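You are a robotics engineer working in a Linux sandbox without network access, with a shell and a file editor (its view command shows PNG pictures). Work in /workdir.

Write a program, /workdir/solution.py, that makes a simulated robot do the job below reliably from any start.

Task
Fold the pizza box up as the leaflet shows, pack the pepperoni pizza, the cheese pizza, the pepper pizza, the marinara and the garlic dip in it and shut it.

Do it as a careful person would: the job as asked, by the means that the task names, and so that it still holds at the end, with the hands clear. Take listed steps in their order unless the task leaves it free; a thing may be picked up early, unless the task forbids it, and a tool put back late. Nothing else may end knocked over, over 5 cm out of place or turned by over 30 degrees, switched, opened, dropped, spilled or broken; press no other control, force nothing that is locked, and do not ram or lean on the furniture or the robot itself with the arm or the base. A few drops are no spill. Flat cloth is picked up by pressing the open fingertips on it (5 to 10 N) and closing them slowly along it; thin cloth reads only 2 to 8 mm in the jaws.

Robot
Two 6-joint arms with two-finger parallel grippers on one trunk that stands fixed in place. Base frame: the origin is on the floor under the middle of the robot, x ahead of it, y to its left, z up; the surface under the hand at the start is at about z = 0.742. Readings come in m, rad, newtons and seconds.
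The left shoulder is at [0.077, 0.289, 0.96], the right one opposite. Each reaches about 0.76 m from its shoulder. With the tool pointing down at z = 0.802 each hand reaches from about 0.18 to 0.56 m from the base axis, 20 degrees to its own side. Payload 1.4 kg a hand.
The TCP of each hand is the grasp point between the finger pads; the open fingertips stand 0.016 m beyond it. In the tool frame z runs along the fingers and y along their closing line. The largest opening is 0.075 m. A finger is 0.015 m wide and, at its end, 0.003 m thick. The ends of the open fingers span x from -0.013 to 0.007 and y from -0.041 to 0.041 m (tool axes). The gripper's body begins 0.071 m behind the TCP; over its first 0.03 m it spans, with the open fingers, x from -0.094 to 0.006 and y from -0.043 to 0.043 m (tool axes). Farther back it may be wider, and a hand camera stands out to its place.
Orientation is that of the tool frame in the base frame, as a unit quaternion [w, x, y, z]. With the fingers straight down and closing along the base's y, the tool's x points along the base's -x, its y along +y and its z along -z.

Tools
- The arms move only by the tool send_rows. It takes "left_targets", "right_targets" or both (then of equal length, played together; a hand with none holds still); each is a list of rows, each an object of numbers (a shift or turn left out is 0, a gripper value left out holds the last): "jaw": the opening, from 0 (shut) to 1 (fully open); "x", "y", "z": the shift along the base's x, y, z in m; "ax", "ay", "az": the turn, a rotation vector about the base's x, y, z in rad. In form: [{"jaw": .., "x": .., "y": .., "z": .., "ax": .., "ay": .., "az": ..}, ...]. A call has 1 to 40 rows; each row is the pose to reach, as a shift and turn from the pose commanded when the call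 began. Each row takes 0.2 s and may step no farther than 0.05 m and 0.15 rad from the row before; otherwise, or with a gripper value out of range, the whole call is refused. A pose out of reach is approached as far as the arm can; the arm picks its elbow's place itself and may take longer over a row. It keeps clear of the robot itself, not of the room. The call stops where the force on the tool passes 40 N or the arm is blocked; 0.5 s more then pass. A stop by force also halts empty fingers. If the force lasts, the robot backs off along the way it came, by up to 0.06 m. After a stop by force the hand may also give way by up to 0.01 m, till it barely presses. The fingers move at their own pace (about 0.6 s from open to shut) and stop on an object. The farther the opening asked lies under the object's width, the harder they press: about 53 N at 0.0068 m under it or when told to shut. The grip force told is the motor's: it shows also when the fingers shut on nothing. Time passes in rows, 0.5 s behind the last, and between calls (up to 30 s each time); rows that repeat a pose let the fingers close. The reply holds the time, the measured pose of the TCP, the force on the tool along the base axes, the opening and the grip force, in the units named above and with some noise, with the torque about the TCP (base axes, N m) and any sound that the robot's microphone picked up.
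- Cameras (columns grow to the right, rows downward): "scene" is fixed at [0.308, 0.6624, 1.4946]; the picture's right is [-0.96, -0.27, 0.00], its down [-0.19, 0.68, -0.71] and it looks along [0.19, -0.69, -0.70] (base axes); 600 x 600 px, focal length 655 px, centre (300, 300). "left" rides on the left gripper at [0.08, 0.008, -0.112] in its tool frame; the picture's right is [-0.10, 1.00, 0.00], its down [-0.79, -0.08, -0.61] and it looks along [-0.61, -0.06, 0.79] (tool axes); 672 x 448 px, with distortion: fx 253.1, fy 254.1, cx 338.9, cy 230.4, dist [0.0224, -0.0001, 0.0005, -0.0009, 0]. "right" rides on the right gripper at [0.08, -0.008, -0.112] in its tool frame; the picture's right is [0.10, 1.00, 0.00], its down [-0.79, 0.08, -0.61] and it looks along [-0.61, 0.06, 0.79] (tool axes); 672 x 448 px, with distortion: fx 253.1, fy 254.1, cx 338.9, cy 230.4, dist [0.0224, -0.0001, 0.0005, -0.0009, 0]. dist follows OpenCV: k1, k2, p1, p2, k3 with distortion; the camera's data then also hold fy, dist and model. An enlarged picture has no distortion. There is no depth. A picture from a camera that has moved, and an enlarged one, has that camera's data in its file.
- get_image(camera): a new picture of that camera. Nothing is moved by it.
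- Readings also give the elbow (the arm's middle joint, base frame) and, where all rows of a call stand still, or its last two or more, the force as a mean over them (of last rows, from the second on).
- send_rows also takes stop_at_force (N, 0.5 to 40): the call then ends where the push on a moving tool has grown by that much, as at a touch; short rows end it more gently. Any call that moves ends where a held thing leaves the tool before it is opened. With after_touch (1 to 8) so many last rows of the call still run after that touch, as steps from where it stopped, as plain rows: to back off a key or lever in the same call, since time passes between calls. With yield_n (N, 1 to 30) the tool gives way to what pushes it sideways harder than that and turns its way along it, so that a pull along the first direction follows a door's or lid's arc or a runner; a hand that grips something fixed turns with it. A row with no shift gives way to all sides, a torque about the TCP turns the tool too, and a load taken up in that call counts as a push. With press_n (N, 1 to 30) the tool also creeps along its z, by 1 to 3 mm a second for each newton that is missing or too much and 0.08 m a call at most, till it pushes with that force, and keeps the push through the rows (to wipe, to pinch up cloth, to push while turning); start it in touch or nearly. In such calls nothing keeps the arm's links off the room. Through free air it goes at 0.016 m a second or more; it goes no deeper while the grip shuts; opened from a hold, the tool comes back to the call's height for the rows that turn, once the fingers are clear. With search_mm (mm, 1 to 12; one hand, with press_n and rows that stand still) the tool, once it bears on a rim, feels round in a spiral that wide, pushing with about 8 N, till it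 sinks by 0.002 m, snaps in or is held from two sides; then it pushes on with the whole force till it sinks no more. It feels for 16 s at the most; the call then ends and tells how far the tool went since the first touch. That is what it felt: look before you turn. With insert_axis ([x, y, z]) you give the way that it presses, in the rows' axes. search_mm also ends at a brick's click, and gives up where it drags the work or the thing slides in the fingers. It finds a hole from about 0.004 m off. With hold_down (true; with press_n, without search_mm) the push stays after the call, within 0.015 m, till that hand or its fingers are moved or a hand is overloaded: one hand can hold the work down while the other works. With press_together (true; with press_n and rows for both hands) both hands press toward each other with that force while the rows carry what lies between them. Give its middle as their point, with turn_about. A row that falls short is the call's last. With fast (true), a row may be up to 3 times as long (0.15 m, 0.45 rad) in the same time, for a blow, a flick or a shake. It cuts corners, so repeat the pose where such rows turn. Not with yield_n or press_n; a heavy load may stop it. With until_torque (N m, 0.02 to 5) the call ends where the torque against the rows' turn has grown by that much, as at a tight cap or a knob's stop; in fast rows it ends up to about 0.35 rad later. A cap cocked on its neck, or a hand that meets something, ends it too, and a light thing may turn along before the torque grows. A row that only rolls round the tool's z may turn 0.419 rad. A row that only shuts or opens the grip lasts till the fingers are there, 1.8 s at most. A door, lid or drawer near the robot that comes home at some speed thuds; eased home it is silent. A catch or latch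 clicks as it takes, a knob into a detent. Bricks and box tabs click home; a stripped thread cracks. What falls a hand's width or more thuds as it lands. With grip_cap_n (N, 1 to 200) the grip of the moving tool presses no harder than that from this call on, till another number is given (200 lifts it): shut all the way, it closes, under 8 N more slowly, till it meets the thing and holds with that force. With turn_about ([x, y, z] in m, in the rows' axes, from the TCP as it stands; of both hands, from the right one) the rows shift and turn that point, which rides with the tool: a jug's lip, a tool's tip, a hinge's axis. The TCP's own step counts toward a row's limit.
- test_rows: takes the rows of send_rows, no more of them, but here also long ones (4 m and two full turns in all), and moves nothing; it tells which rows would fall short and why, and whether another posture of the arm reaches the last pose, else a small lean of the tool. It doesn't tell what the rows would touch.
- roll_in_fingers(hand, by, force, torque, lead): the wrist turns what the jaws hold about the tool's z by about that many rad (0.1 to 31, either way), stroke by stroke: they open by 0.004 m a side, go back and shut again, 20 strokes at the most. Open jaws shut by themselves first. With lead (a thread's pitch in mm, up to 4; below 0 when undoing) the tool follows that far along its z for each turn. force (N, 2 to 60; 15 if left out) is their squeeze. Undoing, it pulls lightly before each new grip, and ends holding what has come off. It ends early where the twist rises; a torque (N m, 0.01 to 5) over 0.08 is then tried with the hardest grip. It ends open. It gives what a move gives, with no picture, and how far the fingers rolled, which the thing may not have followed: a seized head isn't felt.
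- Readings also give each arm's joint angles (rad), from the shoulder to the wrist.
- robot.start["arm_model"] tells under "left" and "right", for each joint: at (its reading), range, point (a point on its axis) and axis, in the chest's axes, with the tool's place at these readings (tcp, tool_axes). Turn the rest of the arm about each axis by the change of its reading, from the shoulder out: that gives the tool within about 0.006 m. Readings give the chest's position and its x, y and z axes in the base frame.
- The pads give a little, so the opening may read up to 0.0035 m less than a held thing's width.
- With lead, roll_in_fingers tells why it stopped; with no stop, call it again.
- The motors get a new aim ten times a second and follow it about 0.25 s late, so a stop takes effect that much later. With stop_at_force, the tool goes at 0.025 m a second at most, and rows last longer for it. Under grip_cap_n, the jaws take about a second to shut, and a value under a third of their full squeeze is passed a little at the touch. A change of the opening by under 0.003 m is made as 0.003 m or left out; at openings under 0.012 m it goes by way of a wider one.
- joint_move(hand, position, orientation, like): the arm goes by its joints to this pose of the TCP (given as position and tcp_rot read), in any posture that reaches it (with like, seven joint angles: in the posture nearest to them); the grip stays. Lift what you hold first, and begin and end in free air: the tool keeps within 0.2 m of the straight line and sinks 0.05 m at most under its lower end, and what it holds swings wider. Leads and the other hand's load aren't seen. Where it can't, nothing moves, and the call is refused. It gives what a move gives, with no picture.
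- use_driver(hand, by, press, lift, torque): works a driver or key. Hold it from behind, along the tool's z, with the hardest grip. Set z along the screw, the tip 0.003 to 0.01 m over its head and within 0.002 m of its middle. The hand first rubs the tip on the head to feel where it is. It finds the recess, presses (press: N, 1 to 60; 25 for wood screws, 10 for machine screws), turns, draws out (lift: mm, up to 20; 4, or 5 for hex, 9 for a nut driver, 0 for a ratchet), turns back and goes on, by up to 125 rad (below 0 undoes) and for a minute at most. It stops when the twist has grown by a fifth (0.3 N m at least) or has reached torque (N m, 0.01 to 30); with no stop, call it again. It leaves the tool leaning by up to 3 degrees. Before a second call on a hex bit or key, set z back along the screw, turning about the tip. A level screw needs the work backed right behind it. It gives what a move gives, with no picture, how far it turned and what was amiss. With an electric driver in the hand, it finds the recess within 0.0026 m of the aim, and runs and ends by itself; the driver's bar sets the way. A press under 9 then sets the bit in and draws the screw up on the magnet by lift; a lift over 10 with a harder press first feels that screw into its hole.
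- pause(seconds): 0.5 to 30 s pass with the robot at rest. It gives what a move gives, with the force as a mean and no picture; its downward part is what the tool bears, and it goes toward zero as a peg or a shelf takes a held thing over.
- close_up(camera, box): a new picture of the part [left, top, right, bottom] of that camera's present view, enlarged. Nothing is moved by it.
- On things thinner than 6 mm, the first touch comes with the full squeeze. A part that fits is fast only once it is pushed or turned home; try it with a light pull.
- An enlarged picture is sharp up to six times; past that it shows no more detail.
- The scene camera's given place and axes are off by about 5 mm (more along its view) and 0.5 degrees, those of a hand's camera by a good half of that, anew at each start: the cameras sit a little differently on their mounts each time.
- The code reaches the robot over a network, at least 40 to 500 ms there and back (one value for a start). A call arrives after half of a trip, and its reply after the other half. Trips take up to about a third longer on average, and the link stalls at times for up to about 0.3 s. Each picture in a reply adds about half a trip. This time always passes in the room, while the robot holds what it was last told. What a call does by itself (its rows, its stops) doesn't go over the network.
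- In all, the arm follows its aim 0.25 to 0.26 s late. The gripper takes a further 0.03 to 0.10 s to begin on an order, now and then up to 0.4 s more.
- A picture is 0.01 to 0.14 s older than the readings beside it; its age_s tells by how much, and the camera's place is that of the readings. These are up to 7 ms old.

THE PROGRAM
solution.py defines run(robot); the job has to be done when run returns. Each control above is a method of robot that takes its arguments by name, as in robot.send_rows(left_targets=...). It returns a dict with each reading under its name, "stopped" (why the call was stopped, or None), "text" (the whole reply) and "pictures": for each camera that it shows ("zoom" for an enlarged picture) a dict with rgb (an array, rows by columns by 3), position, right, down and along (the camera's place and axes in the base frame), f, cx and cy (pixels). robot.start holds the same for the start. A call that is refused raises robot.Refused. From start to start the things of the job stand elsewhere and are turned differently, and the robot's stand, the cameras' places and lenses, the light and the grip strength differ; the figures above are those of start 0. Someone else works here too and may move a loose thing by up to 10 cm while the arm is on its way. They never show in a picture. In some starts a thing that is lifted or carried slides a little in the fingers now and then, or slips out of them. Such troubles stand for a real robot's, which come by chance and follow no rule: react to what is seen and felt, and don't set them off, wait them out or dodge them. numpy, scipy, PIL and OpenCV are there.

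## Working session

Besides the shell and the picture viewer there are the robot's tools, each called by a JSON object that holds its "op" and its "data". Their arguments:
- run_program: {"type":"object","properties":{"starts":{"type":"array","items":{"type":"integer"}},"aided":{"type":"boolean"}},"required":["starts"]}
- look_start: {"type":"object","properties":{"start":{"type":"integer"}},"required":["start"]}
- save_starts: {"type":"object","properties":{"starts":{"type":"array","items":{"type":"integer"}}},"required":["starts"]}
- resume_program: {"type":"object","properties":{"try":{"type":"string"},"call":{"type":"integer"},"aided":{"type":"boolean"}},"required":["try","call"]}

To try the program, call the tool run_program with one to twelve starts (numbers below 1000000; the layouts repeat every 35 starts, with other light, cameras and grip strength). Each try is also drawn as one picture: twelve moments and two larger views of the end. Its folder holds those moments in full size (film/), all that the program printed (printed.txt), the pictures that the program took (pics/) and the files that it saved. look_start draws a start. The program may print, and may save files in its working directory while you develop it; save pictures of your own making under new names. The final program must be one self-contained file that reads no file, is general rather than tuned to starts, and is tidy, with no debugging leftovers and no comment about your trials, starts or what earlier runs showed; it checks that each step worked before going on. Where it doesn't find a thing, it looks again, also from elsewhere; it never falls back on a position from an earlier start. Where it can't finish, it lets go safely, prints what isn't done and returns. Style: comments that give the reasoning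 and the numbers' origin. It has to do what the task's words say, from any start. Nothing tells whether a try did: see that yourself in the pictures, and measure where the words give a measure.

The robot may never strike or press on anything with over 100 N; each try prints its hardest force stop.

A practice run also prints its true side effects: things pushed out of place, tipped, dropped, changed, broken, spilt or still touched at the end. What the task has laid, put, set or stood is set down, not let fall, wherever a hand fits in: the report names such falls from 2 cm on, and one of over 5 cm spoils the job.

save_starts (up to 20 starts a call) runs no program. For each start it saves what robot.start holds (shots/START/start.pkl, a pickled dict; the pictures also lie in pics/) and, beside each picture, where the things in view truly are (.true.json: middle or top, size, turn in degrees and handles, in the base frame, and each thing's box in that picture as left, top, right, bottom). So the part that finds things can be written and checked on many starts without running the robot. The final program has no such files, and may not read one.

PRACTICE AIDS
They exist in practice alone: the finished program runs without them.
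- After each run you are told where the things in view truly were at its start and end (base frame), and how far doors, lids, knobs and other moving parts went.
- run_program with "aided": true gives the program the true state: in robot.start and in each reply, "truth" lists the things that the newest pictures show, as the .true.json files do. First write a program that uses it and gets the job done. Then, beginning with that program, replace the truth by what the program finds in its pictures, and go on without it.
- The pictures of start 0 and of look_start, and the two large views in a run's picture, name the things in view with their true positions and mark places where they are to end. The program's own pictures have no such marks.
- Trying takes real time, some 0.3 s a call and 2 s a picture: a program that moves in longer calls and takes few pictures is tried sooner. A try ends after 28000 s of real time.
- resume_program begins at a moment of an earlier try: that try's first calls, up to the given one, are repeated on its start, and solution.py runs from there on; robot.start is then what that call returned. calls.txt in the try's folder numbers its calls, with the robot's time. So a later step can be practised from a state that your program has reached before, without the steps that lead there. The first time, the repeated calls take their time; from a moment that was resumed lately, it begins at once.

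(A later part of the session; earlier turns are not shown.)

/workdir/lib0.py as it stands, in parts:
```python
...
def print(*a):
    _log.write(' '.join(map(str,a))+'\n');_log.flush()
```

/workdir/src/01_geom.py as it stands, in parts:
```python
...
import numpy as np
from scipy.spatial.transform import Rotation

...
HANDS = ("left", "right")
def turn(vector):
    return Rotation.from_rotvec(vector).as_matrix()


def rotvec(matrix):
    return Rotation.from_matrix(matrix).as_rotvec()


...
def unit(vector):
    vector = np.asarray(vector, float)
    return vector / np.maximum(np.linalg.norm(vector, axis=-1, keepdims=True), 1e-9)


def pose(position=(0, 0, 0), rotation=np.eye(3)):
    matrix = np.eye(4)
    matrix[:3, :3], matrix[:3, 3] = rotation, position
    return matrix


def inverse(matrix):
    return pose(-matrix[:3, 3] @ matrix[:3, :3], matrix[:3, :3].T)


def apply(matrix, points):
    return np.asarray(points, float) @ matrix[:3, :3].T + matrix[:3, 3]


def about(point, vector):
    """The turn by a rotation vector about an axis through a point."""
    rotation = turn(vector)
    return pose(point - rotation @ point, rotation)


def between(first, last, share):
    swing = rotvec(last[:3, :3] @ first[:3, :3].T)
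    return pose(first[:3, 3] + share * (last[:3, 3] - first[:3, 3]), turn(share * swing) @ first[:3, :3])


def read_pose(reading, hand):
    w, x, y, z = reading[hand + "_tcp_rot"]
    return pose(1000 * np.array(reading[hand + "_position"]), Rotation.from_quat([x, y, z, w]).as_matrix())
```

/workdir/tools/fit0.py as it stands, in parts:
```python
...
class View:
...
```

View /workdir/v/m.png

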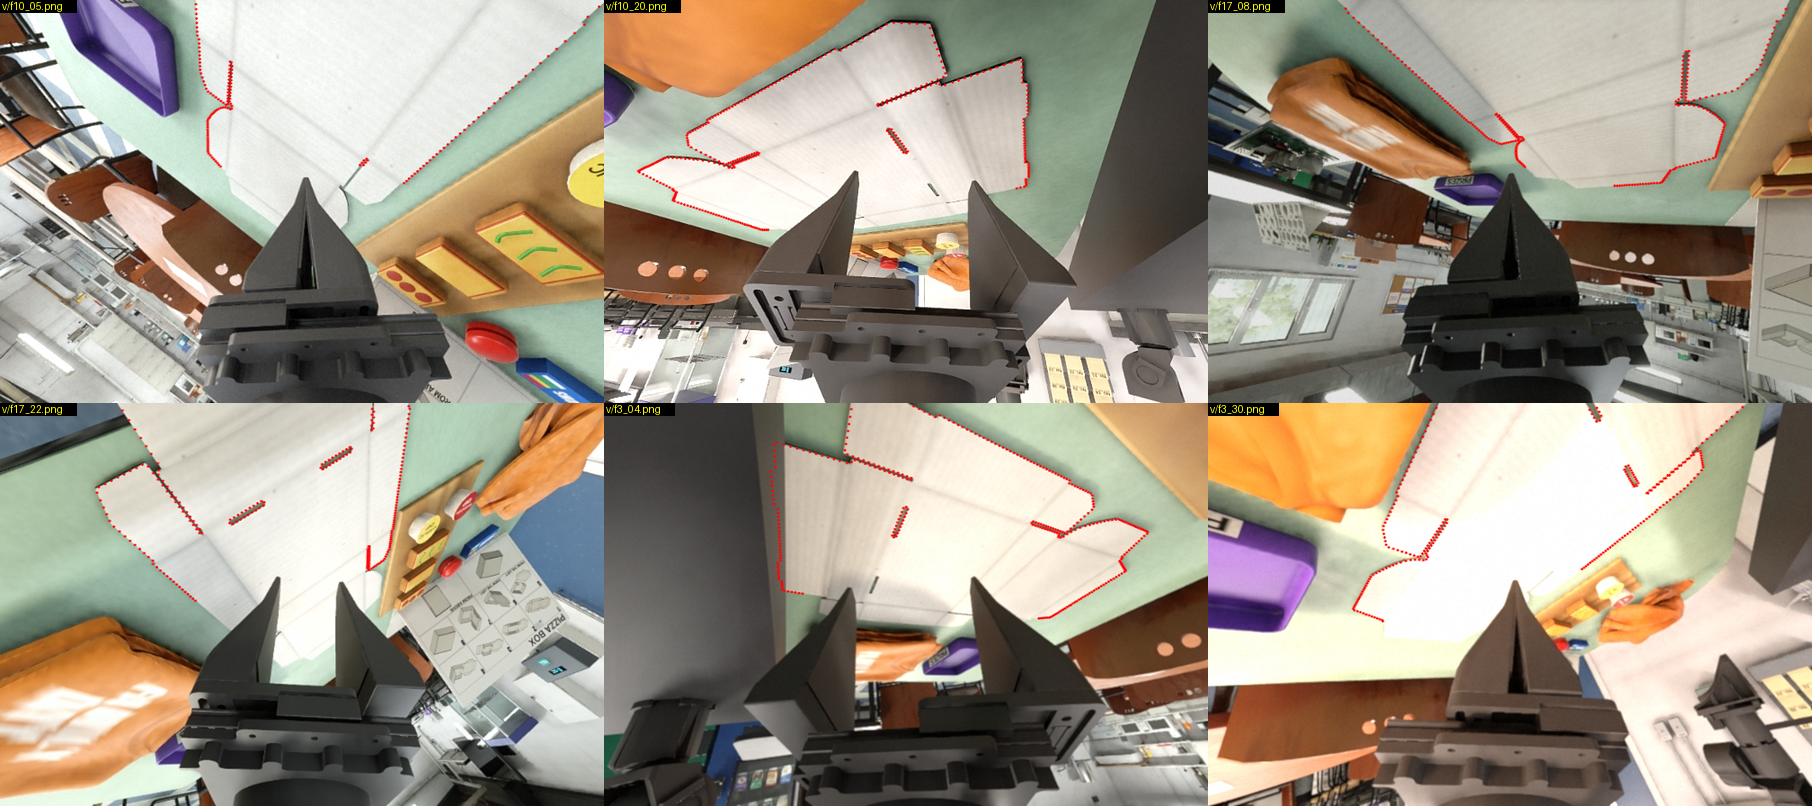

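```bash
cd /workdir; cat > tools/reg.py <<'E'
exec(open('/workdir/src/01_geom.py').read())
import pickle
np.set_printoptions(precision=2,suppress=True,linewidth=200)
out=pickle.load(open('v/cal_fit.pkl','rb'))
idx=[0,1,3,4,5,6]
def fk(m,q,chest):
    T=pose(chest);A=[];P=[]
    for i in idx:
        p=1000*np.array(m['point'][i]);a=unit(m['axis'][i]);A.append(T[:3,:3]@a);P.append(apply(T,p))
        T=T@about(p,a*(q[i]-m['at'][i]))
    return T@pose(1000*np.array(m['tcp']),np.array(m['tool_axes']).T),np.array(A),np.array(P)
for mode in ('off','off+grav','off+grav+back','off+grav+geo'):
  print(mode)
  for st in (10,17,3):
    for h in HANDS:
        Js=[];rs=[];fe=[]
        for (s,k),(hh,C,Cr,rd,q,H,am,cmd) in out.items():
            if s!=st or hh!=h or q<.7: continue
            T=read_pose(rd,h);F,A,P=fk(am[h],rd[h+'_joint angles'],1000*np.array(rd['chest position']));fe.append(F[:3,3]-T[:3,3])
            E=C@inverse(Cr);tip=apply(T,[0,0,16]);r=np.r_[apply(E,tip)-tip,np.degrees(rotvec(E[:3,:3]))]
            col=lambda a,p:np.r_[np.cross(a,tip-p)*np.pi/180,a]
            J=[col(a,p) for a,p in zip(A,P)];sg=[2]*6
            J+=[np.r_[a,0,0,0] for a in T[:3,:3].T]+[col(a,Cr[:3,3]) for a in T[:3,:3].T];sg+=[3]*3+[.3]*3
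            J+=[col(np.array([0,0,1.]),np.array([350,-120,0]))]+[np.r_[a,0,0,0] for a in np.eye(3)];sg+=[.3,.5,.5,.5]
            if 'grav' in mode:
                ms=[(P[2],1.2,2),(P[3],1.0,3),(apply(T,[-44,0,-110]),1.2,6)]
                for j in (1,2,3,4):
                    tau=sum(np.cross((c-P[j])/1000,[0,0,-9.8*m])@A[j] for c,m,l in ms if l>j)
                    J.append(J[j]*tau);sg.append(1)
            if 'back' in mode:
                Jq=np.array(J[:6]).T;dq=np.linalg.solve(Jq,np.r_[1000*cmd[0]+cmd[1]@[0,0,16]-tip,np.degrees(rotvec(cmd[1]@T[:3,:3].T))])
                for j in range(6): J.append(J[j]*np.tanh(dq[j]/.2));sg.append(.3)
            if 'geo' in mode:
                J+=[col(a,P[0]) for a in np.eye(3)[:2]]+[np.r_[a,0,0,0] for a in np.eye(3)];sg+=[1,1,5,5,5]
            Js.append(np.array(J).T);rs.append(r)
        w=np.tile([1,1,1,4,4,4],len(rs));J=np.vstack(Js);r=np.concatenate(rs)
        x=np.linalg.solve(J.T@(J*w[:,None]**2)+np.diag(1/np.array(sg)**2.),J.T@(r*w*w))
        print(st,h,len(rs),'res',(r-J@x).reshape(-1,6).std(0),'dq',x[:6],'cam',x[6:9],'x',x[16:], np.abs(fe).max(0) if mode=='off' else '')
E
python3 tools/reg.py
```

```text
off
10 left 15 res [0.75 0.86 0.88 0.1  0.15 0.15] dq [-0.46 -0.12  0.47  0.37 -0.11 -3.22] cam [-2.09 -2.2   3.26] x [] [0.57 0.59 0.58]
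10 right 16 res [1.1  0.88 0.7  0.1  0.11 0.15] dq [-1.05  0.   -0.69  1.97 -1.21 -0.25] cam [-0.52 -3.55 -1.21] x [] [0.44 0.69 0.43]
17 left 15 res [1.66 1.14 1.71 0.16 0.16 0.13] dq [ 2.27 -1.99  3.23 -6.96  1.88  0.58] cam [-3.11 -1.05 -7.15] x [] [0.56 0.55 0.59]
17 right 16 res [1.25 1.36 1.29 0.23 0.15 0.27] dq [-1.3   0.37 -0.87  2.63 -0.14  0.42] cam [-0.96 -1.95  0.94] x [] [0.76 0.59 0.57]
3 left 14 res [0.7  0.85 1.05 0.09 0.16 0.08] dq [-2.06  0.1  -0.24  3.11 -1.8   0.35] cam [-1.33 -2.63  6.59] x [] [0.56 0.52 0.76]
3 right 13 res [0.79 0.76 0.47 0.17 0.1  0.18] dq [ 0.02 -0.25  0.05  0.38  1.18  0.09] cam [-2.29 -0.26  4.25] x [] [0.7  0.62 0.53]
off+grav
10 left 15 res [0.72 0.64 0.83 0.14 0.11 0.15] dq [-0.46 -0.67  0.92  0.17 -0.08 -3.18] cam [-2.06 -2.18  4.52] x [ 0.03 -0.08  0.6  -0.08] 
10 right 16 res [0.69 0.76 0.55 0.11 0.17 0.15] dq [-1.1   0.22 -0.9   2.05 -1.22 -0.46] cam [-0.11 -3.5  -0.29] x [-0.02 -0.03  0.67 -0.37] 
17 left 15 res [1.57 1.06 1.05 0.22 0.19 0.13] dq [ 2.21 -3.94  3.59 -6.72  1.81  0.54] cam [-3.65 -1.53 -5.02] x [ 0.15  0.   -0.1   0.7 ] 
17 right 16 res [0.75 1.12 0.87 0.19 0.2  0.28] dq [-1.39  1.1  -1.88  2.57 -0.09  0.17] cam [-0.33 -1.76  1.06] x [-0.06  0.12  0.53 -1.4 ] 
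3 left 14 res [0.61 0.7  1.01 0.11 0.12 0.08] dq [-2.02  0.44 -0.58  2.8  -1.78  0.42] cam [-1.32 -2.38  6.71] x [-0.03  0.04  0.57 -0.14] 
3 right 13 res [0.45 0.61 0.42 0.16 0.12 0.18] dq [-0.04 -0.21 -0.34  0.34  1.26 -0.05] cam [-2.14 -0.07  4.53] x [ 0.    0.05  0.51 -0.67] 
off+grav+back
10 left 15 res [0.51 0.56 0.74 0.11 0.06 0.14] dq [-0.42 -0.58  0.33  0.12 -0.02 -3.16] cam [-2.48 -2.43  3.72] x [ 0.03  0.03  0.52 -0.09 -0.14 -0.06 -0.   -0.01 -0.11 -0.04] 
10 right 16 res [0.64 0.64 0.59 0.09 0.15 0.11] dq [-1.07  0.55 -1.21  2.06 -1.24 -0.47] cam [ 0.48 -3.42 -0.94] x [-0.03 -0.    0.55 -0.33 -0.16 -0.    0.05  0.06 -0.05 -0.07] 
17 left 15 res [1.57 0.97 1.03 0.21 0.18 0.1 ] dq [ 2.25 -3.8   3.28 -6.52  1.79  0.54] cam [-3.96 -1.21 -5.06] x [ 0.14  0.05 -0.39  0.76 -0.04 -0.05 -0.09 -0.05 -0.02 -0.05] 
17 right 16 res [0.76 1.09 0.88 0.19 0.18 0.21] dq [-1.34  1.35 -2.35  2.59 -0.03  0.26] cam [ 0.08 -1.74  0.35] x [-0.06  0.19  0.28 -1.32 -0.15  0.    0.06 -0.01 -0.06 -0.04] 
3 left 14 res [0.55 0.61 0.87 0.11 0.11 0.09] dq [-1.99  0.84 -0.51  2.56 -1.8   0.43] cam [-1.75 -2.43  5.13] x [-0.05  0.03  0.6  -0.12 -0.14 -0.07 -0.09 -0.02 -0.09  0.01] 
3 right 13 res [0.39 0.46 0.44 0.14 0.1  0.12] dq [-0.01  0.11 -0.5   0.28  1.24  0.01] cam [-1.82 -0.05  3.68] x [-0.01  0.06  0.33 -0.38 -0.19  0.01  0.03  0.04 -0.01 -0.13] 
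off+grav+geo
10 left 15 res [0.64 0.53 0.41 0.1  0.1  0.12] dq [-0.02 -0.89  1.01 -0.01 -0.78 -2.68] cam [-1.8  -1.37  3.92] x [ 0.05 -0.07  0.58 -0.22  0.68 -0.61  4.43  2.14  0.89] 
10 right 16 res [0.31 0.51 0.24 0.09 0.08 0.14] dq [-1.04 -0.52  0.38  1.27 -1.44 -0.41] cam [-0.4  -3.78 -2.45] x [ 0.01  0.03  0.41  0.11 -0.2  -0.1   6.34  1.8   1.3 ] 
17 left 15 res [0.56 0.59 0.37 0.12 0.14 0.15] dq [ 0.78 -1.64  0.91 -5.99  1.13  1.03] cam [-3.53 -0.23 -0.72] x [  0.09  -0.1    0.64  -0.08   0.73  -0.59 -19.45   3.11   1.71] 
17 right 16 res [0.46 0.55 0.4  0.11 0.11 0.17] dq [-0.82  0.27  0.05  2.02 -0.91  0.64] cam [-0.84 -2.57 -1.03] x [ 0.01  0.07  0.44 -0.04 -0.46 -0.98  9.13  0.99 -0.13] 
3 left 14 res [0.51 0.39 0.57 0.09 0.11 0.09] dq [-0.96 -0.6   0.26  2.83 -2.32  1.03] cam [-1.34 -1.59  4.85] x [ 0.02 -0.05  0.62 -0.33  0.65 -0.52  9.71  3.56 -2.35] 
3 right 13 res [0.33 0.5  0.28 0.12 0.09 0.16] dq [ 0.03 -0.39  0.52  0.06  0.85  0.18] cam [-2.23 -0.51  3.51] x [ 0.02  0.03  0.46  0.03 -0.23 -0.54  3.67  1.18  0.1 ] 
```

```bash
cd /workdir
cat > src/03_arm.py <<'E'

# ---------------------------------------------------------------------------------------------
# The arms: a turning base, three parallel hinges, and two wrist joints whose axes meet.
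# ---------------------------------------------------------------------------------------------

TIP = np.array([1.0, 0.0, 16.0])    # the middle of the fingertips' ends, in the tool frame


class Chain:
    """One arm's kinematics, from the robot's own description."""

    def __init__(self, start, hand):
        model = start["arm_model"][hand]
        real = [i for i, axis in enumerate(model["axis"]) if any(axis)]
        chest = pose(1000 * np.array(start["chest position"]), np.array(start["chest axes"]).T)
        self.rest = np.array(model["at"])[real]
        self.limits = np.array(model["range"])[real]
        self.points = apply(chest, 1000 * np.array(model["point"])[real])
        self.axes = unit(np.array(model["axis"])[real] @ chest[:3, :3].T)
        self.tool = chest @ pose(1000 * np.array(model["tcp"]), np.array(model["tool_axes"]).T)
        self.tool[:3, :3] = turn(rotvec(self.tool[:3, :3]))

    def forward(self, joints):
        """The tool's pose, and a point and the direction of each joint's axis."""
        moved, points, axes = np.eye(4), [], []
        for point, axis, rotation in zip(self.points, self.axes, turn(self.axes * (joints - self.rest)[:, None])):
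            points.append(apply(moved, point))
            axes.append(moved[:3, :3] @ axis)
            moved = moved @ pose(point - rotation @ point, rotation)
        return moved @ self.tool, np.array(points), np.array(axes)

    def solve(self, target, joints):
        """Joint angles for a tool pose, near the given ones, and by how much they miss it."""
        lever = 200.0    # weighs a turn against a shift
        for _ in range(40):
            tool, points, axes = self.forward(joints)
            error = np.r_[target[:3, 3] - tool[:3, 3], lever * rotvec(target[:3, :3] @ tool[:3, :3].T)]
            if np.linalg.norm(error) < 0.02:
                break
            slope = np.c_[np.cross(axes, tool[:3, 3] - points), lever * axes]
            step = np.linalg.solve(slope @ slope.T + 10 * np.eye(6), slope @ error)
            joints = np.clip(joints + step / max(1, np.abs(step).max() / 0.4), *self.limits.T)
        return joints, np.linalg.norm(error)

E
cat > /tmp/a.py <<'E'
exec(''.join(open('/workdir/src/'+f).read() for f in('01_geom.py','03_arm.py')))
import pickle
np.set_printoptions(precision=2,suppress=True,linewidth=200)
for st in (10,17,3):
    D,S=pickle.load(open(f'runs/005_start{st}/cal.pkl','rb'))
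    for h in HANDS:
        ch=Chain(S,h);q=ch.rest;E=[];Sg=[];prev=None
        for hh,pic,rd,cmd in D:
            if hh!=h: continue
            T=pose(1000*cmd[0],cmd[1]);qc,_=ch.solve(T,ch.rest);qm,_=ch.solve(read_pose(rd,h),qc)
            if prev is not None:
                qp,_=ch.solve(between(prev,T,.7),qc);E.append(np.degrees(qc-qm));Sg.append(np.clip(np.degrees(qc-qp)/.3,-1,1))
            prev=T
        E=np.array(E);Sg=np.array(Sg)
        if st==10 and h=='left': print(np.c_[E,Sg])
        f=np.array([np.polyfit(Sg[:,j],E[:,j],1) for j in range(6)])
        print(st,h,'band',f[:,0],'bias',f[:,1],'res',(E-Sg*f[:,0]-f[:,1]).std(0))
E
python3 /tmp/a.py
cat > /tmp/b.py <<'E'
exec(open('/workdir/tools/fit0.py').read().split("if __name__")[0])
for st in (10,17,3):
    D,S=pickle.load(open(f'runs/005_start{st}/cal.pkl','rb'))
    for h in HANDS:
        r=[]
        for hh,pic,rd,cmd in D:
            if hh!=h: continue
            V=View(pic['pictures'][h]);M=inverse(read_pose(rd,h))@V.pose;r.append(np.r_[M[:3,3],rotvec(M[:3,:3])*1000])
        print(st,h,np.mean(r,0),np.std(r,0))
print(pic.keys(),pic['text'],pic['pictures'][h].keys())
E
python3 /tmp/b.py
```

```text
[[-0.17  0.71 -0.58  0.62 -0.44  0.57 -1.    1.   -1.    1.   -1.    1.  ]
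 [ 0.15 -0.81  0.84 -0.62  0.36  0.43  1.   -1.    1.   -1.    1.    1.  ]
 [ 0.35  1.04 -1.27  0.95  0.8  -0.3   1.    1.   -1.    1.    1.   -1.  ]
 [-0.16  0.69 -0.13 -0.37 -0.45  0.53 -1.    1.    1.   -1.   -1.    1.  ]
 [ 0.36  0.3   0.22 -0.13  0.52 -0.29  1.   -0.94  1.   -1.    1.   -1.  ]
 [-0.29 -0.7   0.43 -0.1  -0.81  0.13 -1.   -1.    1.   -0.54 -1.    1.  ]
 [ 0.32  1.07 -1.6   0.08  0.57 -0.41  1.    1.   -1.   -1.    1.   -1.  ]
 [-0.46 -0.72  0.24  0.44 -0.45 -0.12 -1.   -1.    1.    1.   -1.    1.  ]
 [ 0.33  0.85 -0.5  -0.77  0.68 -0.48  1.    1.   -1.   -1.    1.   -1.  ]
 [ 0.37 -1.08  0.4   0.36  0.37 -0.42  1.   -1.    1.    1.    0.3  -1.  ]
 [-0.16 -0.96  0.    0.5  -0.3   0.02 -1.   -1.    1.    1.   -1.    1.  ]
 [-0.14  1.06 -1.49  0.2  -0.4   0.48 -1.    1.   -1.   -1.   -1.    1.  ]
 [-0.05 -0.86  0.09  0.15  0.57  0.52  0.54 -1.    1.   -1.    1.    1.  ]
 [ 0.25 -0.08  1.75  0.51  0.45 -0.75  0.75  1.   -1.    1.    1.   -1.  ]
 [ 0.25  0.31 -1.84  1.13  0.48 -0.93 -1.   -1.    1.   -1.   -1.   -1.  ]]
10 left band [0.23 0.67 0.32 0.31 0.45 0.42] bias [ 0.06  0.1  -0.29  0.25  0.12 -0.1 ] res [0.16 0.45 0.91 0.43 0.27 0.24]
10 right band [0.29 0.46 0.55 0.44 0.45 0.56] bias [ 0.03  0.03 -0.12 -0.11  0.03  0.03] res [0.22 0.31 0.17 0.2  0.23 0.2 ]
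17 left band [0.27 0.62 0.46 0.47 0.44 0.56] bias [ 0.02 -0.14 -0.13  0.06  0.07  0.04] res [0.21 0.27 0.44 0.4  0.28 0.21]
17 right band [0.36 0.66 0.57 0.41 0.46 0.45] bias [ 0.06 -0.01 -0.03 -0.17  0.    0.12] res [0.12 0.24 0.28 0.27 0.16 0.24]
3 left band [0.25 0.72 0.46 0.38 0.35 0.33] bias [ 0.02 -0.05  0.   -0.12 -0.03  0.01] res [0.14 0.17 0.2  0.19 0.19 0.16]
3 right band [0.25 0.54 0.65 0.52 0.45 0.39] bias [-0.01  0.05 -0.23  0.17 -0.07 -0.11] res [0.16 0.27 0.15 0.16 0.18 0.21]
10 left [  80.9    8.  -111.5 -497.3 -544.5 1601.6] [0.3 0.5 0.3 1.4 4.9 0.7]
10 right [  80.5   -8.7 -111.7 -535.  -482.7 1414.9] [0.2 0.2 0.1 0.9 0.8 0.9]
17 left [  80.8    7.9 -111.7 -497.1 -546.5 1600.2] [0.2 0.2 0.2 1.  1.  0.7]
17 right [  80.5   -8.7 -111.8 -533.6 -482.6 1414.4] [0.2 0.2 0.2 0.8 1.2 1. ]
3 left [  80.8    7.9 -111.7 -496.1 -547.8 1602.7] [0.1 0.2 0.2 0.9 1.  1. ]
3 right [  80.4   -8.7 -111.7 -533.1 -484.3 1415.8] [0.2 0.2 0.2 0.9 0.8 0.8]
dict_keys(['stopped', 'text', 'taken', 'truth', 'pictures']) taken dict_keys(['position', 'right', 'down', 'along', 'f', 'cx', 'cy', 'fy', 'dist', 'model', 'age_s', 'rgb'])
```

```bash
cd /workdir; cat > /tmp/a.py <<'E'
exec(''.join(open('/workdir/src/'+f).read() for f in('01_geom.py','03_arm.py')))
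import pickle
np.set_printoptions(precision=2,suppress=True,linewidth=200)
for st in (10,17,3):
    D,S=pickle.load(open(f'runs/005_start{st}/cal.pkl','rb'))
    for h in HANDS:
        ch=Chain(S,h);E=[];Ta=[]
        for hh,pic,rd,cmd in D:
            if hh!=h: continue
            T=pose(1000*cmd[0],cmd[1]);qc,_=ch.solve(T,ch.rest);qm,_=ch.solve(read_pose(rd,h),qc)
            t,P,A=ch.forward(qm);tau=np.cross(A,t[:3,3]-P)@np.array(rd[h+'_mean force'])/1000+A@rd[h+'_moment']
            E.append(qc-qm);Ta.append(-tau)
        E=np.array(E);Ta=np.array(Ta)
        print(st,h,'kp',(E*Ta).sum(0)/(E*E).sum(0),[round(np.corrcoef(E[:,j],Ta[:,j])[0,1].item(),2) for j in range(6)])
# fingertip crops
ims=[]
for s in range(12):
    im=cv2.imread(f'shots/{s}/pics/000_right.png')[170:250,240:440];ims.append(cv2.resize(im,None,fx=3,fy=3,interpolation=cv2.INTER_CUBIC))
cv2.imwrite('v/m.png',np.vstack([np.hstack(ims[i:i+3]) for i in range(0,9,3)]))
E
python3 /tmp/a.py
```

```text
Traceback (most recent call last):
  File "/tmp/a.py", line 11, in <module>
    t,P,A=ch.forward(qm);tau=np.cross(A,t[:3,3]-P)@np.array(rd[h+'_mean force'])/1000+A@rd[h+'_moment']
                                                            ~~^^^^^^^^^^^^^^^^^
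KeyError: 'left_mean force'
```

View /workdir/v/m.png

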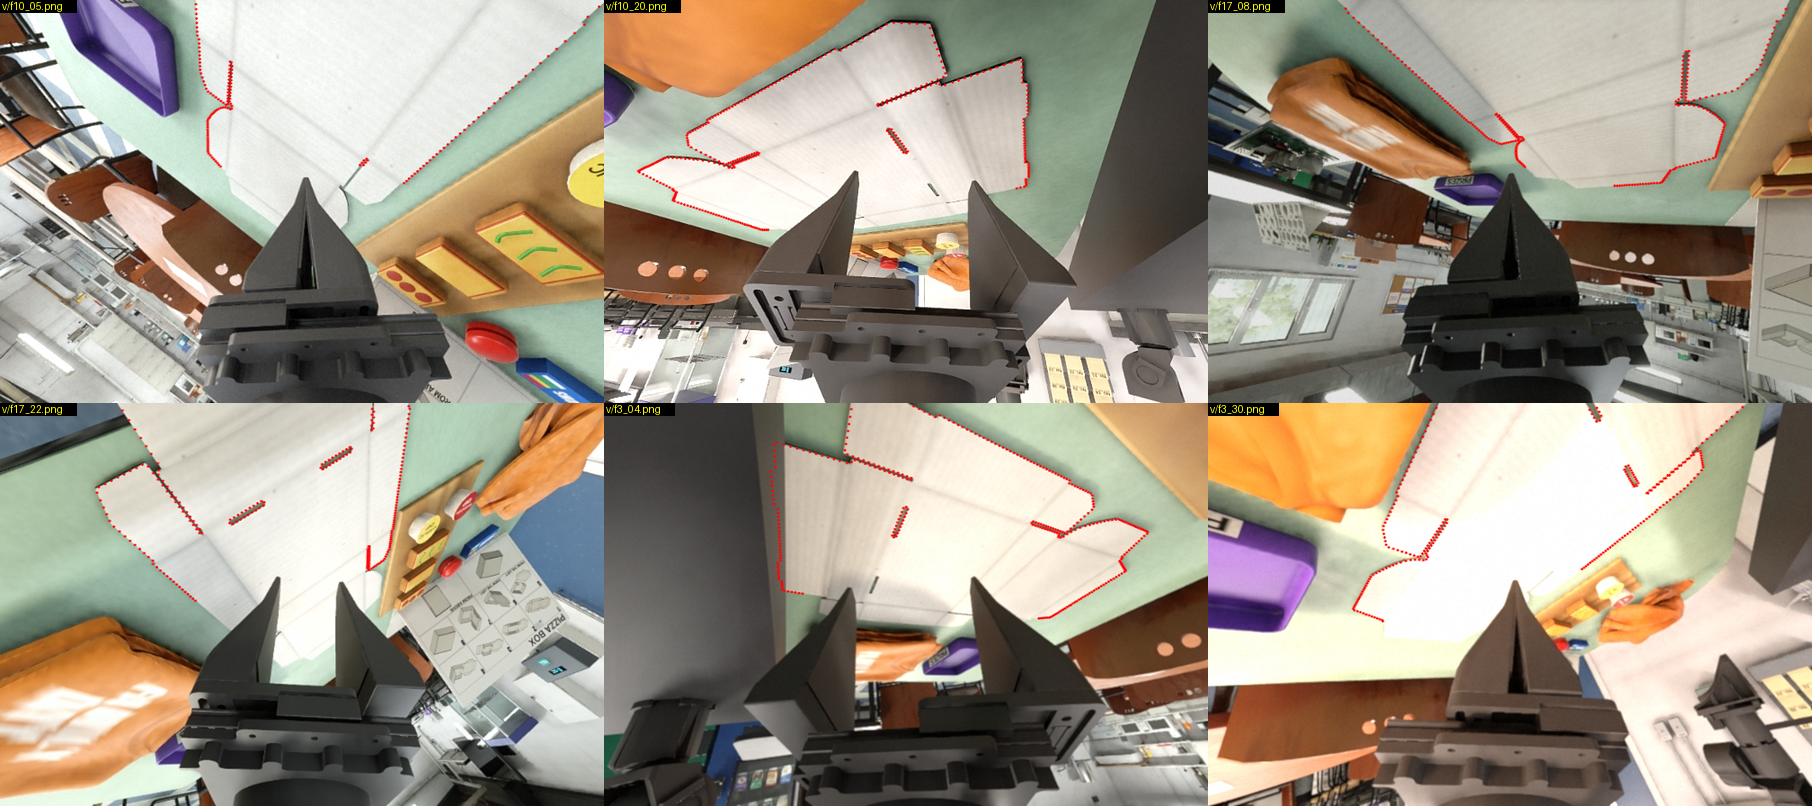

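```bash
cd /workdir; rm v/m.png; sed -i "s/rd\[h+'_mean force'\]/rd.get(h+'_mean force',rd[h+'_ft_force'])/" /tmp/a.py; python3 /tmp/a.py; grep -c '!!' runs/005*/log.txt; grep -h "reach\|stopp" runs/005*/log.txt | cut -c1-250
```

```text
10 left kp [10.69 -8.81 13.37  5.37 -1.25 -0.86] [0.24, -0.57, 0.4, 0.17, -0.1, -0.19]
10 right kp [  9.42  -5.41  36.78 -23.42  -3.26   1.77] [0.46, -0.36, 0.9, -0.82, -0.36, 0.46]
17 left kp [ 9.59 -7.26 32.12  4.3  -0.74 -1.74] [0.46, -0.59, 0.86, 0.15, -0.12, -0.58]
17 right kp [  9.77  -4.09  36.29 -19.    -4.03   0.95] [0.51, -0.25, 0.85, -0.74, -0.54, 0.3]
3 left kp [ 7.74 -3.11 48.13 -2.94  0.37 -2.52] [0.34, -0.21, 0.94, -0.13, 0.05, -0.35]
3 right kp [  2.14  -5.39  34.56 -22.21  -1.74   1.4 ] [0.12, -0.32, 0.93, -0.82, -0.23, 0.14]
runs/005_start10/log.txt:1
runs/005_start17/log.txt:0
runs/005_start3/log.txt:0
left hand out of reach, approached as far as the arm can: row 3 (row 3: the arm can't take that pose from this posture; short by 0.005 m and 0.017 rad)
```

View /workdir/v/m.png

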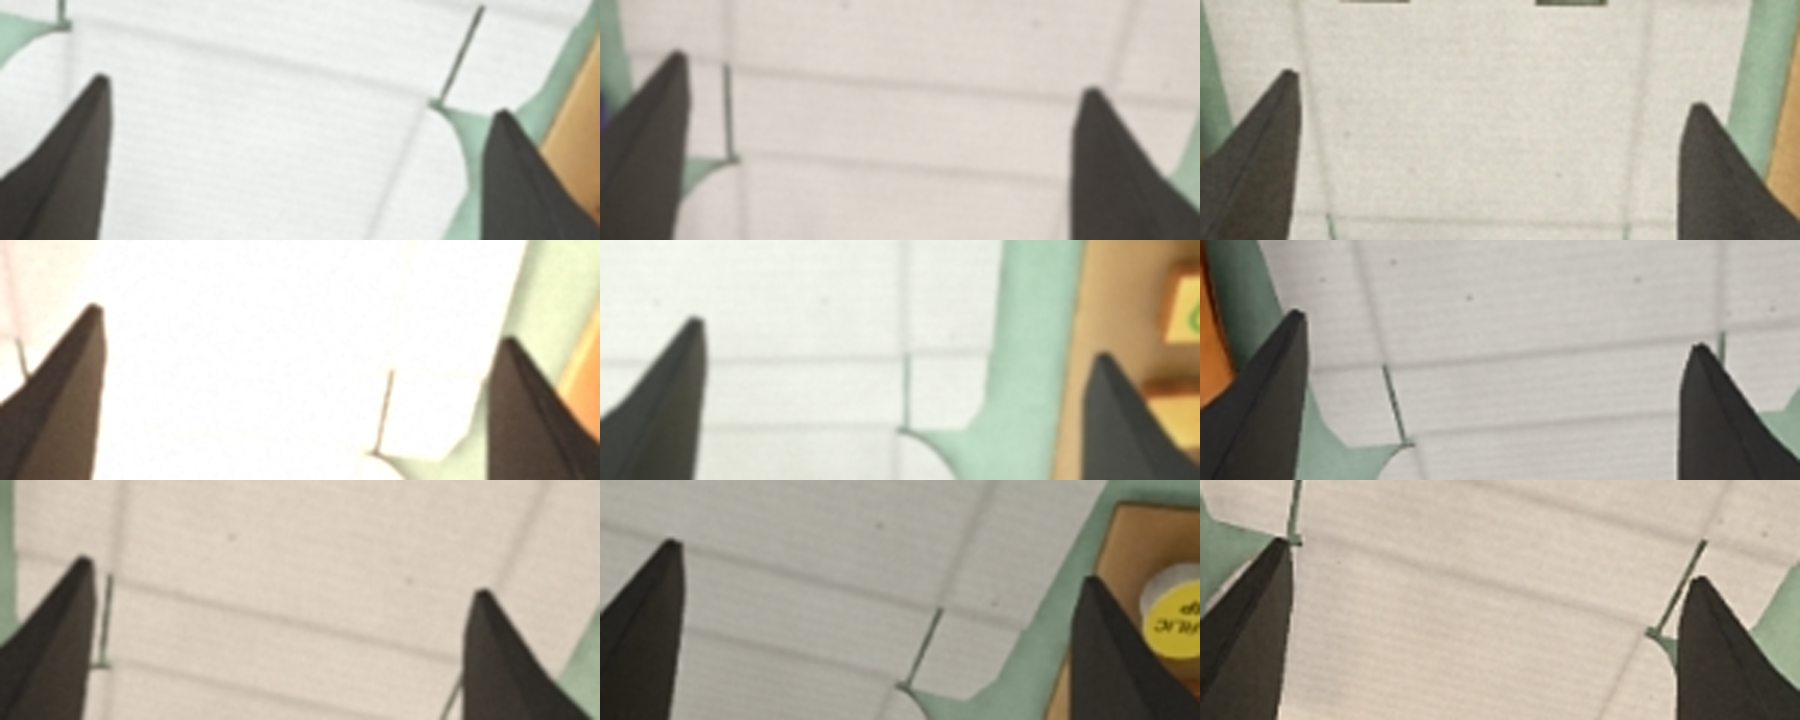

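```bash
cd /workdir; cat > src/04_solids.py <<'E'

# ---------------------------------------------------------------------------------------------
# Convex solids, to tell which of the box's edges a camera can see.
# ---------------------------------------------------------------------------------------------

def solid(corners):
    """The planes (n, d) of the corners' hull: n . x + d < 0 inside."""
    return np.unique(ConvexHull(corners).equations.round(5), axis=0)


def lofted(*layers):
    """Corners in the tool frame, from layers (height over the fingertips, x from, to, y from, to)."""
    return np.array([(x, y, TIP[2] - h) for h, x0, x1, y0, y1 in layers for x in (x0, x1) for y in (y0, y1)])


# The gripper as measured in pictures from the side. A finger is a triangular plate: its edge on
# the camera's side is straight, the other slants at 45 degrees.
FINGER_PARTS = [lofted((0, -4.5, 6.5, 0, 2.2), (28, -32, 7, 0, 6.8)),
                lofted((28, -32, 7, 0, 6.8), (55, -62, 7, 1, 18.5)),
                lofted((55, -62, 7, 1, 18.5), (66, -94, 7, 2, 23.5), (83, -94, 7, 2, 23.5))]
HAND_PARTS = [lofted((77, -94, 7, -43, 43), (105, -94, 7, -43, 43)),
              lofted((105, -72, -16, -28, 28), (210, -72, -16, -28, 28)),
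              lofted((133, -16, 75, -12, 12), (143, -16, 75, -12, 12)),
              lofted((123, 72, 100, -20, 20), (153, 72, 100, -20, 20))]
FINGER_SOLIDS = {s: [solid(part * [1, s, 1]) for part in FINGER_PARTS] for s in (1, -1)}
HAND_SOLIDS = [solid(part) for part in HAND_PARTS]
PANEL_SOLIDS = [solid([(x, y, z) for x, y in panel[3] for z in (-CARD / 2, CARD / 2)]) for panel in PANELS.values()]


def block(low, high):
    return np.c_[np.r_[np.eye(3), -np.eye(3)], np.r_[-np.asarray(high, float), low]]


def hand_solids(tool, gap, with_camera=True):
    """(pose, planes) of a gripper's parts."""
    parts = [(tool @ pose((0, s * gap / 2, 0)), planes) for s in (1, -1) for planes in FINGER_SOLIDS[s]]
    return parts + [(tool, planes) for planes in HAND_SOLIDS[:4 if with_camera else 2]]


def link_solids(points, axes):
    """(pose, planes) of square beams round an arm's links and its wrist motor."""
    wrist = points[5] + axes[5] * ((points[4] - points[5]) @ axes[5])
    parts = []
    for first, last, across in ((points[1], points[2], axes[1]), (points[2], points[3], axes[1]),
                                (points[3], wrist, axes[1]), (wrist, wrist + 60 * unit(points[4] - wrist), axes[1])):
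        along = unit(last - first)
        frame = pose(first, np.c_[along, across, np.cross(along, across)])
        parts.append((frame, block((-40, -42, -42), (np.linalg.norm(last - first) + 40, 42, 42))))
    return parts


def hides(frame, planes, eye, points, margin):
    """Which of the lines from the eye to the points pass through a solid grown by a margin."""
    normals = planes[:, :3] @ frame[:3, :3].T
    gap = (eye - frame[:3, 3]) @ normals.T + planes[:, 3] - margin
    rate = (points - eye) @ normals.T
    crossing = -gap / np.where(np.abs(rate) < 1e-9, 1e-9, rate)
    enter = np.where(rate <= -1e-9, crossing, 0).max(1, initial=0)
    leave = np.where(rate > -1e-9, crossing, 1).min(1, initial=1)
    return enter < leave

E
cat > src/05_view.py <<'E'

# ---------------------------------------------------------------------------------------------
# Pictures.
# ---------------------------------------------------------------------------------------------

class View:
    """A picture with its lens, its stated pose and its edges."""

    NORMAL_WEIGHT = 20.0    # a radian between two edges counts as so many pixels

    def __init__(self, camera, picture):
        self.camera = camera
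        self.rgb = np.asarray(picture["rgb"])
        self.size = np.array(self.rgb.shape[1::-1])
        self.focal = np.array([picture["f"], picture.get("fy", picture["f"])])
        self.centre = np.array([picture["cx"], picture["cy"]]) - 0.5
        self.distortion = picture.get("dist", [0] * 5)
        axes = np.c_[picture["right"], picture["down"], picture["along"]]
        self.stated = pose(1000 * np.array(picture["position"]), turn(rotvec(axes)))
        self.find_edges()

    def project(self, points):
        """Pixels of points in the camera's frame."""
        flat = points[..., :2] / np.maximum(points[..., 2:], 1)
        radius2 = np.minimum(np.sum(flat ** 2, -1, keepdims=True), 4)
        k1, k2, p1, p2, _ = self.distortion
        skew = np.array([p2, p1])
        bent = flat * (1 + k1 * radius2 + k2 * radius2 ** 2 + 2 * (flat @ skew)[..., None]) + radius2 * skew
        return bent * self.focal + self.centre

    def within(self, pixels, margin=3):
        return np.all((pixels > margin) & (pixels < self.size - 1 - margin), -1)

    def find_edges(self):
        """Edges with normals that point off the card.

        The darkest colour channel, less the excess of green, is high on white card and low on
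        the table, on the card's brown cut faces and on anything coloured.
        """
        image = cv2.GaussianBlur(self.rgb.astype(np.float32), (0, 0), 0.8)
        green = np.maximum(image[..., 1] - (image[..., 0] + image[..., 2]) / 2, 0)
        white = np.log(np.maximum(image.min(2) - green, 0) + 60)
        gx, gy = cv2.Sobel(white, -1, 1, 0) / 8, cv2.Sobel(white, -1, 0, 1) / 8
        rows, columns = np.nonzero(cv2.Canny(np.int16(gx * 1e4), np.int16(gy * 1e4), 120, 240, L2gradient=True))
        normals = -unit(np.c_[gx[rows, columns], gy[rows, columns]])
        pixels = np.c_[columns, rows].astype(float)
        before, peak, after = (map_coordinates(np.hypot(gx, gy), (pixels + k * normals).T[::-1], order=1,
                                               mode="nearest") for k in (-1, 0, 1))
        offset = 0.5 * (before - after) / np.minimum(before - 2 * peak + after, -1e-6)
        self.edges = pixels + normals * np.clip(offset, -0.7, 0.7)[:, None]
        self.tree = cKDTree(np.c_[self.edges, self.NORMAL_WEIGHT * normals])

    def nearest(self, pixels, normals, reach):
        """Distance across to the nearest edge of like direction, and whether one is in reach."""
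        normals = np.broadcast_to(normals, pixels.shape)
        distance, index = self.tree.query(np.concatenate([pixels, self.NORMAL_WEIGHT * normals], -1),
                                          distance_upper_bound=reach)
        found = np.isfinite(distance)
        across = np.sum((self.edges[np.where(found, index, 0)] - pixels) * normals, -1)
        return np.where(found, across, 0), found

    def fingertip(self, guess):
        """The top of the dark finger that rises to about this pixel, or None."""
        half, zoom = 22, 4
        patch = cv2.getRectSubPix(self.rgb.max(2), (2 * half + 1, 2 * half + 1), tuple(map(float, guess)))
        patch = cv2.resize(patch, None, fx=zoom, fy=zoom, interpolation=cv2.INTER_CUBIC)
        dark, light = np.percentile(patch[-zoom * 3:], 10), np.percentile(patch[:zoom * half], 40)
        _, labels = cv2.connectedComponents(np.uint8(patch < (dark + light) / 2))
        rows, columns = np.nonzero(labels == labels[-1, np.argmin(patch[-1])])
        if light < dark + 40 or rows.min() < zoom:
            return None
        top = np.array([columns[rows < rows.min() + 1.5 * zoom].mean() + 0.5, rows.min()])
        return guess + top / zoom - 0.5 - half

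E
sed -i 's/^from scipy.spatial.transform import Rotation/from scipy.ndimage import map_coordinates\nfrom scipy.spatial import ConvexHull, cKDTree\nfrom scipy.spatial.transform import Rotation/' src/01_geom.py
cat > /tmp/a.py <<'E'
import glob,pickle
exec(''.join(open(f).read() for f in sorted(glob.glob('/workdir/src/0[1-5]*.py'))))
np.set_printoptions(precision=2,suppress=True,linewidth=200)
from scipy.optimize import least_squares
for h in HANDS:
    R=[]
    for st in range(20):
        S=pickle.load(open(f'shots/{st}/start.pkl','rb'));V=View(h,S['pictures'][h]);M=inverse(V.stated)@read_pose(S,h)
        P=np.array([[6,38.5,15.5],[6,-38.5,15.5]]);g=V.project(apply(M,P));t=[V.fingertip(x) for x in g]
        if any(x is None for x in t): print(st,h,'none');continue
        r=least_squares(lambda d:(V.project(apply(M,P-d))-t).ravel(),np.zeros(3))
        if st in(3,10,17) or r.cost>.5: print(st,h,r.x,round(r.cost,2))
        if r.cost<.5:R.append(r.x)
    print(h,np.mean(R,0),np.std(R,0),len(R))
E
python3 /tmp/a.py
```

```text
0 left none
3 left [-2.86 -2.24  6.29] 0.0
10 left [-2.47 -2.25  3.43] 0.1
11 left [0.31 3.62 4.65] 0.93
17 left [-4.86 -0.51  1.42] 0.06
left [-2.08  0.11  3.72] [2.45 1.59 2.63] 18
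3 right [-3.49  0.07  5.13] 0.58
5 right none
8 right none
10 right [-1.7  -3.5  -0.78] 0.09
16 right [-6.7   1.6   1.45] 51.16
17 right [-2.54 -2.18  0.6 ] 0.14
right [-1.72  0.94  3.26] [2.53 2.53 2.59] 16
```

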